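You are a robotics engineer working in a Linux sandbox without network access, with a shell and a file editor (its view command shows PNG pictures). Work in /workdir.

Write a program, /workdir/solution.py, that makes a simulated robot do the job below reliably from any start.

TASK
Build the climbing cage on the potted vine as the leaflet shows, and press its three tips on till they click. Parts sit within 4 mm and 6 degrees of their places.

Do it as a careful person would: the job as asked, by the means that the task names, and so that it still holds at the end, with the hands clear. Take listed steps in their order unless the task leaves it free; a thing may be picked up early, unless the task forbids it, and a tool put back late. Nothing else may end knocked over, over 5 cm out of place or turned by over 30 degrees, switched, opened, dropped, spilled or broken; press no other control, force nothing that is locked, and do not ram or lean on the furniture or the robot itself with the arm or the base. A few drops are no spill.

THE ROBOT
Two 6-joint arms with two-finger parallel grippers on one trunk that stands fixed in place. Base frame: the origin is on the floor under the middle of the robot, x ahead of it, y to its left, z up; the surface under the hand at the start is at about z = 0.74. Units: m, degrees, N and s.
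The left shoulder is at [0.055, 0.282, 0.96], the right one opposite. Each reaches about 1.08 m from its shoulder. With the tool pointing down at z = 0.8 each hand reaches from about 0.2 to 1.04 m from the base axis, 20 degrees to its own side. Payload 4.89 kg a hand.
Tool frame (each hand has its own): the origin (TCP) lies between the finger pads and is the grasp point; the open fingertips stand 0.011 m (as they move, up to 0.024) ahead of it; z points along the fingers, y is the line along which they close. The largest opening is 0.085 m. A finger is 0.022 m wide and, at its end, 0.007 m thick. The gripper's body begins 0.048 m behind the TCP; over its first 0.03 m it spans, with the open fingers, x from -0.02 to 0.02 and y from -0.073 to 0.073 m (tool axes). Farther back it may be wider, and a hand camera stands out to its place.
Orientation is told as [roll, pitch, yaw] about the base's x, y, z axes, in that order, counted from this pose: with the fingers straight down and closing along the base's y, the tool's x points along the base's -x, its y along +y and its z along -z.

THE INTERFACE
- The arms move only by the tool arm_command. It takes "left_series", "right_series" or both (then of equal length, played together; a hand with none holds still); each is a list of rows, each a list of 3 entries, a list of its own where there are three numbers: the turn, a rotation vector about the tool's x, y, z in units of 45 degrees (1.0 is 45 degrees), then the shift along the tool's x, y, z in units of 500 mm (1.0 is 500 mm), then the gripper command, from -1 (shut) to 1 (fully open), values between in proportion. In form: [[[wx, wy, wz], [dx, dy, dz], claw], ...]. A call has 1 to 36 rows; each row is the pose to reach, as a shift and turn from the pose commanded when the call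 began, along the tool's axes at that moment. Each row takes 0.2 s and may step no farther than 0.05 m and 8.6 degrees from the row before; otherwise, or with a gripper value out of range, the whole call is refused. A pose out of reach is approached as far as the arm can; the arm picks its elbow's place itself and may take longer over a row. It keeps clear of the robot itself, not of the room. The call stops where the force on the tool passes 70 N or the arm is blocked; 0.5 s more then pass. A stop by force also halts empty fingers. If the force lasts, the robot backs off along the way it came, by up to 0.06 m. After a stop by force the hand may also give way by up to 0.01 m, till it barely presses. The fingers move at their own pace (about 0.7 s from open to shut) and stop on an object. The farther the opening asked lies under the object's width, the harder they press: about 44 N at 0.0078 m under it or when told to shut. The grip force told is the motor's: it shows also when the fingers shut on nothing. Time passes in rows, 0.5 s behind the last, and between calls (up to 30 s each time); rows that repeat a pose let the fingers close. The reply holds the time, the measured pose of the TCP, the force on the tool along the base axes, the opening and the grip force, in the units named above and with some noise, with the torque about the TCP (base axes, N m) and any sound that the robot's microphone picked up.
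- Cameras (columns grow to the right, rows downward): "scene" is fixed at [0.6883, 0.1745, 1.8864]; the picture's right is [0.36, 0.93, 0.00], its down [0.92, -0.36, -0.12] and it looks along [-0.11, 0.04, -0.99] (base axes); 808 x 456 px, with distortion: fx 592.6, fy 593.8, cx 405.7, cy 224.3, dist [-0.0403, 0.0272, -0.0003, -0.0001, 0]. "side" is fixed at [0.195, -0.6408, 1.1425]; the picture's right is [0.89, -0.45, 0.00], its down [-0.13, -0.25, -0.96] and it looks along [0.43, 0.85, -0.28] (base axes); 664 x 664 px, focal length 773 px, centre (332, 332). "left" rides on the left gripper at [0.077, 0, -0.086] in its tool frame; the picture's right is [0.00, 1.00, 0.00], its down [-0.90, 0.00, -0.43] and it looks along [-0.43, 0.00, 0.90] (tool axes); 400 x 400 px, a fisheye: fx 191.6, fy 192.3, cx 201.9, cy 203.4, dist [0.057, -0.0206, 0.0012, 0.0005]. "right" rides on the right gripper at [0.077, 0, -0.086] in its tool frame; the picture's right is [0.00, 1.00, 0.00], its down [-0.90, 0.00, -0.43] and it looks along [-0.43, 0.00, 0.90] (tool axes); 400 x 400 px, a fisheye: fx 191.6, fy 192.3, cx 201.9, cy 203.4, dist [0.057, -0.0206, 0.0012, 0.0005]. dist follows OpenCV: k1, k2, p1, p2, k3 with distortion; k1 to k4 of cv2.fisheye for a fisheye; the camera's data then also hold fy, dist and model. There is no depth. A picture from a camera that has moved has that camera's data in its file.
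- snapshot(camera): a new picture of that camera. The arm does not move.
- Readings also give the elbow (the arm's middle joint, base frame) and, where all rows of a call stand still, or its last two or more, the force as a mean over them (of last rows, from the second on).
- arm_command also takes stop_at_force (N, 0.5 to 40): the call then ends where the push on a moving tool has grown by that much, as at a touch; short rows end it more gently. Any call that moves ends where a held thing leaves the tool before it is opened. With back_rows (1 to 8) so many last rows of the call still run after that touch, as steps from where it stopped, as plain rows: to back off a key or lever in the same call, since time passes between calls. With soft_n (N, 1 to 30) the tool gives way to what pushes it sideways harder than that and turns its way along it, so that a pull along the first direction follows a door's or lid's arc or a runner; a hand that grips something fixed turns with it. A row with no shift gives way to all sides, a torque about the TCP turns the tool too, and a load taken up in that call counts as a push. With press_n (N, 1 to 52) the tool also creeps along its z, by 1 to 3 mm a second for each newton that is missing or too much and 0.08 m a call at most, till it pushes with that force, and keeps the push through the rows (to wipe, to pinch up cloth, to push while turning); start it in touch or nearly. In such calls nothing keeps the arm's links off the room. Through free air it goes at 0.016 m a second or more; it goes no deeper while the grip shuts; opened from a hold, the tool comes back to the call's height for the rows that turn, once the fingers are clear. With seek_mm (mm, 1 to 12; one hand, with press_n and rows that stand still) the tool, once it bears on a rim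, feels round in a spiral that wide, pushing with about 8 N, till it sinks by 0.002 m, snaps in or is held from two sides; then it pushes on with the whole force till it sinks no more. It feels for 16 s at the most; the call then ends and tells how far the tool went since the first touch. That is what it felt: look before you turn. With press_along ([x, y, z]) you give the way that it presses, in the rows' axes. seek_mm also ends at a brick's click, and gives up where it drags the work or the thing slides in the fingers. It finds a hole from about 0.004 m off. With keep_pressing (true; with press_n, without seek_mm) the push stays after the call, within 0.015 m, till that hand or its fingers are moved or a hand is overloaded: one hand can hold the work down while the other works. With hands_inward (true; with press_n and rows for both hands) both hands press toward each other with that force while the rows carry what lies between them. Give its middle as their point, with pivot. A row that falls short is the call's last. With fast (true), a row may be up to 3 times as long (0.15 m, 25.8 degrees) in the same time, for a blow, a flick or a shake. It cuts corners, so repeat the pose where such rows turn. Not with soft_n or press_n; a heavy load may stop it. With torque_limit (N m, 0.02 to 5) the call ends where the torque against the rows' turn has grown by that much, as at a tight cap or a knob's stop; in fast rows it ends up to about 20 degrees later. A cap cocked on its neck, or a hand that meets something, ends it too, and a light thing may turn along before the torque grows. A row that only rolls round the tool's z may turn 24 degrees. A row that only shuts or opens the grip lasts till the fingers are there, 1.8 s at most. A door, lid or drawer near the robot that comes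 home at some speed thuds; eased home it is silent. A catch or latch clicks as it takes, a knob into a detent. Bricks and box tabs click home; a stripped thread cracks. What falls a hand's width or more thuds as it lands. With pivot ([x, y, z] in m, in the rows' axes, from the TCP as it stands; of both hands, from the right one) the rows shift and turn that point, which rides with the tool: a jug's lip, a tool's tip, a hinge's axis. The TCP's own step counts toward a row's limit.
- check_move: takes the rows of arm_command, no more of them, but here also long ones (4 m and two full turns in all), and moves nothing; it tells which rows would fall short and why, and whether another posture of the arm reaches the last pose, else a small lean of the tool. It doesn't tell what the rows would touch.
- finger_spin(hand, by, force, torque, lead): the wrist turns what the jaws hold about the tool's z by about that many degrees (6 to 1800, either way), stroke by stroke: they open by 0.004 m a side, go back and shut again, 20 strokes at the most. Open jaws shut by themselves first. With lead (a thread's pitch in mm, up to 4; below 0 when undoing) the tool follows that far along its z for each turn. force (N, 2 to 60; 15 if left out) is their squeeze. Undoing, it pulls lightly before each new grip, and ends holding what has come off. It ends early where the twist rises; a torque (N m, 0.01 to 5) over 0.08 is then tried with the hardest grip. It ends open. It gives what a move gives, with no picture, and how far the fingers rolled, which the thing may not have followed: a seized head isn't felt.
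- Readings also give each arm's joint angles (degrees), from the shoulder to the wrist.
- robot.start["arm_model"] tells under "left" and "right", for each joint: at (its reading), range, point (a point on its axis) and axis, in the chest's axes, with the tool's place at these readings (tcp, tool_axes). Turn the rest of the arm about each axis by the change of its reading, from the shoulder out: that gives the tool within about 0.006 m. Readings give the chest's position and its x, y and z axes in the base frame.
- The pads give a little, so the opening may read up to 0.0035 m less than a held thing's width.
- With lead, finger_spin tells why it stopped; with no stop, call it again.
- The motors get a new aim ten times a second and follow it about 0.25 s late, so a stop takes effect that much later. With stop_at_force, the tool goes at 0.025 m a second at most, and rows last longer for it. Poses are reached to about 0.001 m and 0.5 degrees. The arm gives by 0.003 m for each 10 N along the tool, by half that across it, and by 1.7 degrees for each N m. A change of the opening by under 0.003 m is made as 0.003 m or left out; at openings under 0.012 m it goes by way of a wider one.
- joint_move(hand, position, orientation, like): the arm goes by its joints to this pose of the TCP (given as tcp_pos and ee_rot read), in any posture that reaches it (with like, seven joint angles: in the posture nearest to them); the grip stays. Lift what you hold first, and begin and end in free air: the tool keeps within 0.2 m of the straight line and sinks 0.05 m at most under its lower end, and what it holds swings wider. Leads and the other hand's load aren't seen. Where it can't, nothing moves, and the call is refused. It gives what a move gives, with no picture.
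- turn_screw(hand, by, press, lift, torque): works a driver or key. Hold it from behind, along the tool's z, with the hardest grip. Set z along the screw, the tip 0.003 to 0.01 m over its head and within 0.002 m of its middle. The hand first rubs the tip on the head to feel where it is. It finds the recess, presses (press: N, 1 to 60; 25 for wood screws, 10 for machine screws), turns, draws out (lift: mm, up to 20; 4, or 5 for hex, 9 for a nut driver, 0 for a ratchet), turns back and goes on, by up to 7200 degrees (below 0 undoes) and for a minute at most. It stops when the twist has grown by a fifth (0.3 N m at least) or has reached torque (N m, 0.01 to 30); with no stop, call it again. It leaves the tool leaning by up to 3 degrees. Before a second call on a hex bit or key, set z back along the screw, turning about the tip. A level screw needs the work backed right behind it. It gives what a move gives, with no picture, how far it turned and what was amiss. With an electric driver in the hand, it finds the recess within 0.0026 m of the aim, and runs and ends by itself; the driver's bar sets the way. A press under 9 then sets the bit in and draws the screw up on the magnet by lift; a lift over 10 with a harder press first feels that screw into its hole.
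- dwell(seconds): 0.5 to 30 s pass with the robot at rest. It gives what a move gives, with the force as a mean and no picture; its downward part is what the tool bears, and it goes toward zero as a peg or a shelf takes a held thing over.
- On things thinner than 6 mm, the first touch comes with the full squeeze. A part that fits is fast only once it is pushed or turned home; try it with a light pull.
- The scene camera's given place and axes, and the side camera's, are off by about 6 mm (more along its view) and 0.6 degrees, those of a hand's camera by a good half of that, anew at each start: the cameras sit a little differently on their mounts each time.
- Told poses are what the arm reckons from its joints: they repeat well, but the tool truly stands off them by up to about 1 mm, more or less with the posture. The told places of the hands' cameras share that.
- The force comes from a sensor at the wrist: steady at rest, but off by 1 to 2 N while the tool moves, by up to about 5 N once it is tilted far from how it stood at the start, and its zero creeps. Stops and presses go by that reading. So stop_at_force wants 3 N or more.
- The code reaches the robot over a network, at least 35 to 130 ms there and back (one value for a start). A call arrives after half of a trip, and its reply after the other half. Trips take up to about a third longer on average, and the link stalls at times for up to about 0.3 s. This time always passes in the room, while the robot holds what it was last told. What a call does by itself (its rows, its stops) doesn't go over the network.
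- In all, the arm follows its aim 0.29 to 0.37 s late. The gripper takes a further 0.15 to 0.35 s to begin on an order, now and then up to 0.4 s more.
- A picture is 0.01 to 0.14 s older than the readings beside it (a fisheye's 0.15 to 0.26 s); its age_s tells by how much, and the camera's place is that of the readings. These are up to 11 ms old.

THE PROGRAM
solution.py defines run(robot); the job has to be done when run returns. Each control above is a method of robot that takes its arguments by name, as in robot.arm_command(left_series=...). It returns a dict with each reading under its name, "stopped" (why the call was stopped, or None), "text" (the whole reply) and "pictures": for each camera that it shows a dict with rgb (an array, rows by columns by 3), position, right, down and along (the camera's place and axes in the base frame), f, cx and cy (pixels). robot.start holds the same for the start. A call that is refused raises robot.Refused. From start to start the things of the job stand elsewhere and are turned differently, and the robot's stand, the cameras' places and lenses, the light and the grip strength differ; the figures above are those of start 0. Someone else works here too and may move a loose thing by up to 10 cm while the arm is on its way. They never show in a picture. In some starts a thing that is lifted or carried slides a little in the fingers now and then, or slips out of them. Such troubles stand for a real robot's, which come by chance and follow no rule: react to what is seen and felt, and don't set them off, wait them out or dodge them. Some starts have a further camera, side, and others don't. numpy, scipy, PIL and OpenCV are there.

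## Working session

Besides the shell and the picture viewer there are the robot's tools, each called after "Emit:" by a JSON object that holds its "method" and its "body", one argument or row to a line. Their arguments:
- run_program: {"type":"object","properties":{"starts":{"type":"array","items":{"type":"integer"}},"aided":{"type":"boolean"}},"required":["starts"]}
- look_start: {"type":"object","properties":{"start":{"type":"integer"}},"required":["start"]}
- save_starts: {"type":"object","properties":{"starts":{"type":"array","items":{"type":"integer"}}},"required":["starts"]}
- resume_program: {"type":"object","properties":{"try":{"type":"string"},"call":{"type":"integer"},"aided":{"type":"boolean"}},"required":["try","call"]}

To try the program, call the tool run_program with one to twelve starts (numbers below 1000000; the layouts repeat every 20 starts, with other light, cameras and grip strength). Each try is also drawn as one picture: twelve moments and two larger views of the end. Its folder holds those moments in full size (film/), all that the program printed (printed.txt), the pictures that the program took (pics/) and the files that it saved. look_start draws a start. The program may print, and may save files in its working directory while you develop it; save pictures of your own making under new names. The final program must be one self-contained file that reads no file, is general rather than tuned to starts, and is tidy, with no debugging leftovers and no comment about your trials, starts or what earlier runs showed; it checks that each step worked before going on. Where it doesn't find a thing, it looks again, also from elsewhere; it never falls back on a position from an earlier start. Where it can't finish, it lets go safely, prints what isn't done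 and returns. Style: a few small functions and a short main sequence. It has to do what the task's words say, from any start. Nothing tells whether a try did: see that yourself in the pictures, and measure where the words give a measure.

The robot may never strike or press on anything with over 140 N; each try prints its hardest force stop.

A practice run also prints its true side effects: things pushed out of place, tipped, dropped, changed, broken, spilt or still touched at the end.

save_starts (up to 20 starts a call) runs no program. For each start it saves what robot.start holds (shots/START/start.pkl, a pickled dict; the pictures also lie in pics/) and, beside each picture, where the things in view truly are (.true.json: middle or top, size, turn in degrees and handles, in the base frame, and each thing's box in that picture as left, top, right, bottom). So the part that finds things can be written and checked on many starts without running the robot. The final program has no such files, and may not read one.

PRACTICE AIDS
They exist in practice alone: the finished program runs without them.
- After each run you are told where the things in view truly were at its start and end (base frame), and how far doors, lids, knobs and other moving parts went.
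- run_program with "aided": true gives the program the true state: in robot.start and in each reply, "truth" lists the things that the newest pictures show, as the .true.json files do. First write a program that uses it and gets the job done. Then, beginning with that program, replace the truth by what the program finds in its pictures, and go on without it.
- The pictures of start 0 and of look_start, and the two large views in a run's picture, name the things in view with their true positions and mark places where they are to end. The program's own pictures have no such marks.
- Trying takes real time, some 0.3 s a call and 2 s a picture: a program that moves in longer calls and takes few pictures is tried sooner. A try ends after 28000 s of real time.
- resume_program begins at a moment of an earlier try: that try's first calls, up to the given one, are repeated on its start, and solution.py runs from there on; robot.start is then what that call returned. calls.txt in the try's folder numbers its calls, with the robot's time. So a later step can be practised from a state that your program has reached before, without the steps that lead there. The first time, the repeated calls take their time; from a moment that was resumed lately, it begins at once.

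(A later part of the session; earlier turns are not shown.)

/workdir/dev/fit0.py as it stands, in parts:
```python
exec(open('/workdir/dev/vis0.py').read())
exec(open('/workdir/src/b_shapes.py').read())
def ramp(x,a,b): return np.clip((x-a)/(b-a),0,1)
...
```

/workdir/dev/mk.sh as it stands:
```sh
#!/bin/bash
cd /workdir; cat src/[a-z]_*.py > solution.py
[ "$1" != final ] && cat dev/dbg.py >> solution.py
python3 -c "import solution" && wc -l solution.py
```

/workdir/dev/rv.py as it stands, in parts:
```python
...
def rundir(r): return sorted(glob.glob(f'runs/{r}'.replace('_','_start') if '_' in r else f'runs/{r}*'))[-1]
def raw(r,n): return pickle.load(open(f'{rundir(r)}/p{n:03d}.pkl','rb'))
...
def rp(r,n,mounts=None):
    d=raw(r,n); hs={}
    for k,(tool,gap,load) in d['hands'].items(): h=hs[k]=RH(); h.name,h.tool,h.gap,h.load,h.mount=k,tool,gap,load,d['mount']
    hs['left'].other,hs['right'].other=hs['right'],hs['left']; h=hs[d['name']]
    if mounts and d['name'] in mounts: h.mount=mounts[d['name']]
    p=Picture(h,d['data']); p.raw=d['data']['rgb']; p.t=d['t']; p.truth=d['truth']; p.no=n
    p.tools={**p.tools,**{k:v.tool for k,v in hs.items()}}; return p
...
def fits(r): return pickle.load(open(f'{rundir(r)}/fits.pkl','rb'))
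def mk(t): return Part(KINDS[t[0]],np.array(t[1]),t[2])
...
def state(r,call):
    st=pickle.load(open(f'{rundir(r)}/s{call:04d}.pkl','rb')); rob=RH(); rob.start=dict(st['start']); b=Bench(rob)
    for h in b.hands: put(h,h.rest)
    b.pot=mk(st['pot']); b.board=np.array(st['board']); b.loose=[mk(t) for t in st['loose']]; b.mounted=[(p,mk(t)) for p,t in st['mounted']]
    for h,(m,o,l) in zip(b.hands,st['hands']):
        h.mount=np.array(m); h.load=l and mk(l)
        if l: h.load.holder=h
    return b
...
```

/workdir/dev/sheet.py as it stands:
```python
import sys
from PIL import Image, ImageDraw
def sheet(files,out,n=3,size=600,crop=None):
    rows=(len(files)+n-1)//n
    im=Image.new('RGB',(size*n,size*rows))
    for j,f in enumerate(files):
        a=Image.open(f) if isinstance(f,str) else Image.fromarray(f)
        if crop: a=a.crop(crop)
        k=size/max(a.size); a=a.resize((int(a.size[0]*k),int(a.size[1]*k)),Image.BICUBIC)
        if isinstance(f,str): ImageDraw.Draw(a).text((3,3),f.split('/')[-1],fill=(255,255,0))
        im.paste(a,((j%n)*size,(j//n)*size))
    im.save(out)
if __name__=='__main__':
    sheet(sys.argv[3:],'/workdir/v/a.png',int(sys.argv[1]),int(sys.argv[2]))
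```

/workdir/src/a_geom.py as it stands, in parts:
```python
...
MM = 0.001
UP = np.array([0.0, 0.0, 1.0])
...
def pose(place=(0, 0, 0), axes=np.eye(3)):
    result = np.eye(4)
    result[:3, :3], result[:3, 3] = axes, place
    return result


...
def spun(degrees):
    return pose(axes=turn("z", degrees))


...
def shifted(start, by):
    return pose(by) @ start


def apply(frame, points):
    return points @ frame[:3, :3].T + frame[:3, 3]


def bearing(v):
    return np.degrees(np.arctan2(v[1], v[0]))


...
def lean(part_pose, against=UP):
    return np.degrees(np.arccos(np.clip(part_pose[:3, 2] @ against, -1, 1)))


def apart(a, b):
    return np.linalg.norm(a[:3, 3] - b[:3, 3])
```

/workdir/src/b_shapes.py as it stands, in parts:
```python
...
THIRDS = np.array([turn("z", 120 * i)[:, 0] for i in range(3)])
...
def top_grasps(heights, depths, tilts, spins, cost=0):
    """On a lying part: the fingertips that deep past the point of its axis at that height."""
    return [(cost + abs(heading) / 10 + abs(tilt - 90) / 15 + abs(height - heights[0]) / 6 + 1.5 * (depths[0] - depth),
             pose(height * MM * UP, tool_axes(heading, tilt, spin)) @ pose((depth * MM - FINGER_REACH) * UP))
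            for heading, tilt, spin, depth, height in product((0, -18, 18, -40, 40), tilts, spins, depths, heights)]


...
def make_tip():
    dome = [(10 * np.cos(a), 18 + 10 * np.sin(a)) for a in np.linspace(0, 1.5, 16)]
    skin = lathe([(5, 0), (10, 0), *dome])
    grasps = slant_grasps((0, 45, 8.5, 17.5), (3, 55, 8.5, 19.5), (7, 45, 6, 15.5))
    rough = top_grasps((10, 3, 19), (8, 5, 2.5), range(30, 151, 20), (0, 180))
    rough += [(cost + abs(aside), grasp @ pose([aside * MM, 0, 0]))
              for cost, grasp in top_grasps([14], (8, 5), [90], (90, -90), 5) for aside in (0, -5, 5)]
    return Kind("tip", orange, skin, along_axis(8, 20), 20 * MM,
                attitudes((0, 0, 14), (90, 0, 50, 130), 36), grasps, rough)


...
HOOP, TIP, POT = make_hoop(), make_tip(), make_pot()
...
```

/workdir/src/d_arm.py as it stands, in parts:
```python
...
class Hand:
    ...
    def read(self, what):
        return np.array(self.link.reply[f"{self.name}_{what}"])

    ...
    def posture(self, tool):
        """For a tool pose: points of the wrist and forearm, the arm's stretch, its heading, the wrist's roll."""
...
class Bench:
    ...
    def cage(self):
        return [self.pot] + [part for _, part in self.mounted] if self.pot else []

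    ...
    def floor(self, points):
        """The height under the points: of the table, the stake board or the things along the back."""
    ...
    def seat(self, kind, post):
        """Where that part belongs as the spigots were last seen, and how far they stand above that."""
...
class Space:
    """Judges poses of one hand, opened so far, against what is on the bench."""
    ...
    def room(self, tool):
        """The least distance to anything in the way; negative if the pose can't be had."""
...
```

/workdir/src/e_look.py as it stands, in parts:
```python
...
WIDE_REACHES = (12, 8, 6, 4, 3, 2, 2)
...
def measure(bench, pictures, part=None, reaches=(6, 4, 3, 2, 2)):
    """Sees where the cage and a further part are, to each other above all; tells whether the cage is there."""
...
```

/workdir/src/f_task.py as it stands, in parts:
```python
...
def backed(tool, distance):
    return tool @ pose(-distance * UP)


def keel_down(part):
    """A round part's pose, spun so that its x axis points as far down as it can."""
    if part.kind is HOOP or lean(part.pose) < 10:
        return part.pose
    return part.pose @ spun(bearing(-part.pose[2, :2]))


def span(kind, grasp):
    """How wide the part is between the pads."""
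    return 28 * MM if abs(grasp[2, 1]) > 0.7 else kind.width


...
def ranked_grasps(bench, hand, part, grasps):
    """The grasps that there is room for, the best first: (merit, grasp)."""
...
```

```bash
cd /workdir && cat > /tmp/t.py <<'E'
exec(open('/workdir/dev/rv.py').read().split("if __name__")[0])
tr={ (t['name'],tuple(t['centre'])):t for n in range(11,19) for t in raw('009_12',n)['truth']}
for k,t in tr.items():
    if k[0] in('stake board','short stake','stake tip','potted vine'): print(k,t['yaw'],t['tilt'],t['size'])
ss=sorted(int(f[-8:-4]) for f in glob.glob('runs/009_start12/s0*.pkl'))
b=next(b for b in (state('009_12',n) for n in ss) if len(b.mounted)==8); h=b.hands[1]
print(b.board[:3,3],bearing(b.board[:,0]),b.pot.pose[:3,3])
for p in b.loose:
    print(p.middle*1e3,lean(p.pose),bearing(p.pose[:3,2]),len(ranked_grasps(b,h,p,TIP.grasps)),len(ranked_grasps(b,h,p,TIP.rough_grasps)))
E
python3 /tmp/t.py
```

```text
('potted vine', (0.57, 0.218, 0.825)) 21.0 0 [0.146, 0.146, 0.17]
('short stake', (0.63, 0.048, 0.795)) -86.0 0 [0.016, 0.016, 0.093]
('short stake', (0.634, -0.014, 0.795)) -86.0 0 [0.016, 0.016, 0.093]
('short stake', (0.638, -0.076, 0.795)) -86.0 0 [0.016, 0.016, 0.093]
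('stake tip', (0.582, -0.122, 0.753)) 7.0 137 [0.021, 0.02, 0.029]
('stake tip', (0.558, 0.09, 0.75)) -99.0 90 [0.021, 0.02, 0.029]
('stake tip', (0.561, -0.019, 0.759)) -118.0 90 [0.021, 0.02, 0.029]
('stake board', (0.634, -0.014, 0.753)) -86.0 0 [0.19, 0.17, 0.027]
[ 0.63 -0.01  0.75] 4.167112938009521 [0.57 0.22 0.74]
[559.37  88.55 750.23] 88.76569301455083 170.9422680663313 0 0
[ 582.72 -120.22  754.35] 137.63935337079027 -80.64648774232712 0 151
[565.51 -19.87 757.55] 127.19378315271476 -19.481858578305754 0 135
```

```bash
cd /workdir && cat >> /tmp/t.py <<'E'
p=b.loose[0]; st=keel_down(p)
for cost,g in TIP.rough_grasps:
    sp=Space(b,h,span(TIP,g)+.012,[p]); T=st@g; c=apply(T,sp.corners); fl=(c[:,2]-b.floor(c)).min()
    if fl>-.001 and abs(h.posture(T)[3])<168:
        local = apply(np.linalg.inv(T), sp.balls[:, :3])[:, None]
        o=np.linalg.norm(np.maximum(np.maximum(sp.boxes[:, 0] - local, local - sp.boxes[:, 1]), 0),axis=-1)-sp.balls[:,3:]
        i,j=np.unravel_index(o.argmin(),o.shape)
        if o.min()>-.012: print(round(cost,1),span(TIP,g),T[:3,2],'fl',round(fl*1e3,1),'room',[round(sp.room(x)*1e3,1) for x in (T,backed(T,.05),shifted(T,.04*UP))],'box',j,sp.balls[i]*1e3)
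E
python3 /tmp/t.py | tail -n +12 | head -40
```

```text
[565.51 -19.87 757.55] 127.19378315271476 -19.481858578305754 0 135
8.2 0.02 [-0.02  0.   -1.  ] fl -0.4 room [np.float64(-9.0), np.float64(16.1), np.float64(12.1)] box 7 [560.09 153.55 817.19   9.  ]
9.4 0.02 [-0.02  0.   -1.  ] fl -0.6 room [np.float64(-9.0), np.float64(16.1), np.float64(12.1)] box 7 [571.56 152.72 817.18   9.  ]
9.8 0.02 [-0.02  0.   -1.  ] fl -0.3 room [np.float64(-9.0), np.float64(12.0), np.float64(11.3)] box 7 [548.93 156.36 817.19   9.  ]
8.2 0.02 [-0.02  0.   -1.  ] fl -0.4 room [np.float64(-9.0), np.float64(16.1), np.float64(12.1)] box 3 [560.09 153.55 817.19   9.  ]
9.4 0.02 [-0.02  0.   -1.  ] fl -0.6 room [np.float64(-9.0), np.float64(16.1), np.float64(12.1)] box 3 [571.56 152.72 817.18   9.  ]
9.8 0.02 [-0.02  0.   -1.  ] fl -0.3 room [np.float64(-9.0), np.float64(12.0), np.float64(11.3)] box 3 [548.93 156.36 817.19   9.  ]
6.3 0.02 [-0.07 -0.3  -0.95] fl -0.8 room [np.float64(-55.8), np.float64(-33.2), np.float64(-44.0)] box 7 [560.09 153.55 817.19   9.  ]
7.5 0.02 [-0.07 -0.3  -0.95] fl -1.0 room [np.float64(-55.5), np.float64(-34.6), np.float64(-44.0)] box 7 [571.56 152.72 817.18   9.  ]
7.8 0.02 [-0.07 -0.3  -0.95] fl -0.6 room [np.float64(-55.4), np.float64(-31.3), np.float64(-43.6)] box 7 [548.93 156.36 817.19   9.  ]
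10.1 0.02 [-0.07 -0.3  -0.95] fl 1.5 room [np.float64(-58.0), np.float64(-30.7), np.float64(-41.6)] box 7 [560.09 153.55 817.19   9.  ]
11.2 0.02 [-0.07 -0.3  -0.95] fl 1.4 room [np.float64(-57.9), np.float64(-32.2), np.float64(-41.7)] box 7 [571.56 152.72 817.18   9.  ]
11.6 0.02 [-0.07 -0.3  -0.95] fl 1.7 room [np.float64(-57.4), np.float64(-28.9), np.float64(-41.1)] box 7 [548.93 156.36 817.19   9.  ]
6.3 0.02 [-0.07 -0.3  -0.95] fl -0.8 room [np.float64(-55.8), np.float64(-33.2), np.float64(-44.0)] box 3 [560.09 153.55 817.19   9.  ]
7.5 0.02 [-0.07 -0.3  -0.95] fl -1.0 room [np.float64(-55.5), np.float64(-34.6), np.float64(-44.0)] box 3 [571.56 152.72 817.18   9.  ]
7.8 0.02 [-0.07 -0.3  -0.95] fl -0.6 room [np.float64(-55.4), np.float64(-31.3), np.float64(-43.6)] box 3 [548.93 156.36 817.19   9.  ]
10.1 0.02 [-0.07 -0.3  -0.95] fl 1.5 room [np.float64(-58.0), np.float64(-30.7), np.float64(-41.6)] box 3 [560.09 153.55 817.19   9.  ]
11.2 0.02 [-0.07 -0.3  -0.95] fl 1.4 room [np.float64(-57.9), np.float64(-32.2), np.float64(-41.7)] box 3 [571.56 152.72 817.18   9.  ]
11.6 0.02 [-0.07 -0.3  -0.95] fl 1.7 room [np.float64(-57.4), np.float64(-28.9), np.float64(-41.1)] box 3 [548.93 156.36 817.19   9.  ]
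16.3 0.028 [-0.07 -0.3  -0.95] fl -0.8 room [np.float64(-56.5), np.float64(-32.6), np.float64(-42.0)] box 9 [583.39 185.07 869.18  15.  ]
```

```bash
cd /workdir && python3 - <<'E'
def sub(f,a,b):
    s=open(f).read(); assert s.count(a)==1,(f,a); open(f,'w').write(s.replace(a,b))
sub('src/b_shapes.py',"""    rough += [(cost + abs(aside), grasp @ pose([aside * MM, 0, 0]))
              for cost, grasp in top_grasps([14], (8, 5), [90], (90, -90), 5) for aside in (0, -5, 5)]
""","""    rough += [(cost + abs(aside) + abs(askew) / 3, grasp @ pose([aside * MM, 0, 0]) @ spun(askew))
              for cost, grasp in top_grasps([14], (8, 5), [90], (90, -90), 5)
              for aside, askew in product((0, -2.5, 2.5, -5, 5), (0, -10, 10))]
""")
E
head -9 /tmp/t.py > /tmp/t2.py; cat >> /tmp/t2.py <<'E'
p=b.loose[0]
for m,g in ranked_grasps(b,h,p,TIP.rough_grasps): print(m,(keel_down(p)@g)[:3,3]*1e3,(keel_down(p)@g)[:3,1])
E
python3 /tmp/t2.py | tail -n +10
```

```text
[559.37  88.55 750.23] 88.76569301455083 170.9422680663313 0 18
[ 582.72 -120.22  754.35] 137.63935337079027 -80.64648774232712 0 151
[565.51 -19.87 757.55] 127.19378315271476 -19.481858578305754 0 135
-0.1323881686391939 [559.31  85.97 766.22] [-1.   -0.01 -0.03]
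-2.5301233910902 [559.7   88.31 766.99] [-1.   -0.01 -0.03]
-4.546194469802284 [559.22  85.04 769.07] [-1.   -0.01 -0.03]
-6.96354812145481 [559.61  87.39 769.84] [-1.   -0.01 -0.03]
-7.073114550309185 [560.11  90.97 766.23] [-1.   -0.02  0.02]
-8.469800909258598 [559.31  85.97 766.22] [1.   0.01 0.03]
-8.579005711367707 [558.69  82.13 765.7 ] [ 1.   -0.02  0.09]
-9.695183484992917 [558.69  82.13 765.7 ] [-1.    0.02 -0.09]
-9.867457378800204 [558.09  78.33 766.39] [-1.    0.02 -0.09]
-10.533272125100842 [558.09  78.33 766.39] [ 1.   -0.02  0.09]
-11.6853468908409 [560.17  90.96 769.23] [-1.   -0.02  0.02]
-12.291783097794564 [560.5   93.44 766.23] [-1.   -0.02  0.02]
-12.361445814972878 [558.43  80.22 768.  ] [-1.    0.02 -0.09]
-12.766902728108878 [558.43  80.22 768.  ] [ 1.   -0.02  0.09]
-12.965164495570138 [559.22  85.04 769.07] [1.   0.01 0.03]
-13.135298166787441 [559.7   88.31 766.99] [1.   0.01 0.03]
-16.919986574993054 [560.56  93.43 769.23] [-1.   -0.02  0.02]
-17.630679370504453 [559.61  87.39 769.84] [1.   0.01 0.03]
```

```bash
cd /workdir && cat > dev/t_seat.py <<'E'
exec(open('/workdir/dev/rv.py').read().split("if __name__")[0])
for s in sys.argv[1:]:
    r=f'009_{s}'; b=state(r,sorted(int(f[-8:-4]) for f in glob.glob(f'{rundir(r)}/s0*.pkl'))[0]); out=[]; out2=[]
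    for f in fits(r):
        if len(f['pics'])!=2 or not f['parts'] or f['parts'][0][0]!='potted vine' or len(f['parts'])<2 or f['before'] is None: continue
        parts=[mk(t) for t in f['parts']]; b.pot=parts[0]; last=parts[-1]; ps=[rp(r,n,f['mounts']) for n in f['pics']]
        post=lambda p: None if p.kind is HOOP else int(np.argmax(THIRDS@(np.linalg.inv(b.pot.pose)@p.pose)[:3,3]))
        b.mounted=[(post(p),p) for p in parts[1:-1]]; old=last.pose.copy()
        if last.holder:
            last.pose=f['before'][-1]; ok=measure(b,ps,last,WIDE_REACHES)
            out2.append(f"{last.kind.name[0]}{last.match:.2f}/{np.median([p.match for p in b.cage()]):.2f}/{apart(last.pose,old)*1e3:.1f}")
        else:
            po=post(last); last.pose=shifted(old,.001*UP); ok=measure(b,ps,last); d=last.pose[:3,3]-b.seat(last.kind,po)[0][:3,3]
            out.append(f"{last.kind.name[0]} m{last.match:.2f} c{np.median([p.match for p in b.cage()]):.2f} {np.hypot(*d[:2])*1e3:.1f},{d[2]*1e3:.1f}")
    print(s,'after:',' | '.join(out)); print('   held:',' '.join(out2),flush=True)
E
(python3 dev/t_seat.py 3 6 7 > /tmp/a.txt 2>&1 & python3 dev/t_seat.py 8 10 12 > /tmp/b.txt 2>&1; wait); cat /tmp/a.txt /tmp/b.txt
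```

```text
3 after: l m0.83 c0.69 0.4,0.2 | l m0.86 c0.78 1.2,0.0 | l m0.88 c0.76 1.0,0.2 | h m0.92 c0.69 1.2,0.2 | s m0.95 c0.81 0.3,-0.1 | s m0.92 c0.80 0.4,-0.1 | s m0.90 c0.81 0.6,-0.0 | h m0.94 c0.71 0.6,-0.5
   held: l0.81/0.66/0.2 l0.71/0.67/0.2 l0.75/0.80/0.2 l0.72/0.80/0.3 l0.82/0.77/0.3 l0.83/0.75/0.2 h0.89/0.83/0.2 h0.90/0.75/0.0 s0.95/0.85/0.1 s0.92/0.83/0.0 s0.94/0.84/0.1 s0.91/0.83/0.1 s0.81/0.84/0.0 s0.83/0.85/0.0 h0.88/0.73/0.1 h0.83/0.73/0.1
6 after: l m0.76 c0.71 0.4,0.7 | l m0.85 c0.75 1.3,0.1 | l m0.89 c0.83 0.3,0.1 | h m0.80 c0.76 0.4,1.2 | s m0.92 c0.84 0.5,0.5 | s m0.96 c0.90 0.3,-0.2 | s m0.85 c0.81 1.1,0.1 | h m0.79 c0.77 0.5,0.5
   held: l0.88/0.64/0.0 l0.78/0.65/0.2 l0.86/0.77/0.3 l0.82/0.79/0.2 l0.85/0.88/0.1 l0.79/0.82/0.3 h0.79/0.79/0.1 h0.79/0.74/0.1 s0.86/0.83/0.1 s0.88/0.84/0.0 s0.95/0.87/0.1 s0.89/0.92/0.1 s0.90/0.84/0.1 s0.92/0.85/0.1 h0.76/0.75/0.1 h0.77/0.78/0.2 t1.00/0.91/0.2 t1.00/0.80/0.2 t0.99/0.70/0.1 t0.68/0.82/0.1 t0.66/0.81/0.0 t0.60/0.72/0.1 t0.74/0.72/0.0
7 after: l m0.90 c0.75 0.6,0.3 | l m0.92 c0.89 0.3,0.3 | l m0.96 c0.87 0.4,0.3 | h m0.88 c0.80 0.6,0.1 | s m0.91 c0.86 0.4,0.6 | s m0.89 c0.89 0.2,-0.4 | s m0.93 c0.90 0.3,0.3 | h m0.95 c0.78 0.6,-0.3
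   held: l0.93/0.77/0.1 l0.90/0.78/0.0 l0.96/0.84/0.2 l0.88/0.82/0.3 l0.90/0.89/0.1 l0.90/0.89/0.0 h0.89/0.79/0.2 h0.86/0.80/0.2 s0.98/0.86/0.3 s0.96/0.86/0.2 s0.87/0.82/0.1 s0.85/0.85/0.0 s0.98/0.93/0.1 s0.98/0.89/0.1 h0.93/0.75/0.1 h0.93/0.77/0.1 t1.00/0.87/0.2 t1.00/0.88/0.2 t0.95/0.89/0.1 t0.99/0.84/0.1 t0.61/0.85/0.1 t0.63/0.81/0.0 t0.71/0.83/0.0 t0.73/0.82/0.1
8 after: l m0.83 c0.68 0.8,0.9 | l m0.81 c0.56 0.7,-0.4 | l m0.74 c0.84 0.2,0.8 | h m0.88 c0.68 1.6,0.6 | s m0.94 c0.82 0.8,0.3 | s m0.87 c0.85 0.5,-0.1 | s m0.79 c0.85 0.9,0.5 | h m0.92 c0.83 0.7,-0.4
   held: l0.86/0.69/0.3 l0.86/0.71/3.0 l0.92/0.68/0.1 l0.81/0.66/0.1 l0.81/0.77/1.4 l0.77/0.73/0.1 h0.86/0.72/0.1 h0.86/0.73/0.1 s0.85/0.79/0.2 s0.84/0.86/0.2 s0.93/0.85/0.1 s0.90/0.86/0.1 s0.84/0.84/0.1 s0.76/0.80/0.2 h0.88/0.83/0.1 h0.85/0.85/0.0 t1.00/0.82/0.1 t0.99/0.78/0.1 t1.00/0.74/0.1 t0.69/0.74/0.1 t0.67/0.75/0.0 t0.67/0.84/0.1 t0.66/0.71/0.1
10 after: l m0.91 c0.74 0.4,0.3 | l m0.92 c0.78 1.7,0.6 | l m0.90 c0.80 0.5,0.2 | h m0.85 c0.74 0.3,0.6 | s m0.92 c0.85 0.7,0.2 | s m0.85 c0.86 0.2,-0.1 | s m0.94 c0.89 0.4,0.1 | h m0.93 c0.86 0.5,-0.2
   held: l0.93/0.74/0.0 l0.88/0.77/0.3 l0.88/0.81/0.2 l0.91/0.78/0.4 l0.89/0.86/0.2 l0.87/0.79/0.1 h0.87/0.80/0.1 h0.87/0.76/0.1 s0.93/0.81/0.1 s0.93/0.85/0.1 s0.95/0.83/0.1 s0.95/0.83/0.1 s0.99/0.86/0.1 s0.93/0.86/0.0 h0.89/0.86/0.1 h0.84/0.86/0.0
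12 after: l m0.84 c0.71 1.2,-0.0 | l m0.87 c0.88 0.8,-0.2 | l m0.92 c0.84 0.6,0.1 | h m0.91 c0.74 0.2,0.5 | s m0.92 c0.84 0.5,0.5 | s m0.94 c0.88 0.6,-0.0 | s m0.91 c0.85 1.2,0.1 | h m0.93 c0.79 0.6,0.2
   held: l0.88/0.76/0.1 l0.85/0.73/0.1 l0.93/0.82/0.2 l0.87/0.82/0.0 l0.88/0.82/0.2 l0.83/0.77/0.1 h0.89/0.69/0.1 h0.87/0.69/0.2 s0.90/0.77/0.1 s0.92/0.78/0.1 s0.92/0.84/0.1 s0.91/0.87/0.1 s0.85/0.85/0.0 s0.88/0.81/0.0 h0.86/0.74/0.1 h0.87/0.76/0.1 t0.84/0.83/0.1 t0.66/0.87/0.2 t0.68/0.84/0.3 t0.68/0.87/0.4 t0.95/0.82/0.1 t0.67/0.82/0.0 t0.67/0.83/0.3 t0.67/0.80/0.1 t0.67/0.83/0.1
```

```bash
cd /workdir && dev/mk.sh && rm -rf runs/900_start3 && df -h . | tail -1
```

```text
1303 solution.py
/dev/vda        252G  2.7G   79G   4% /
```

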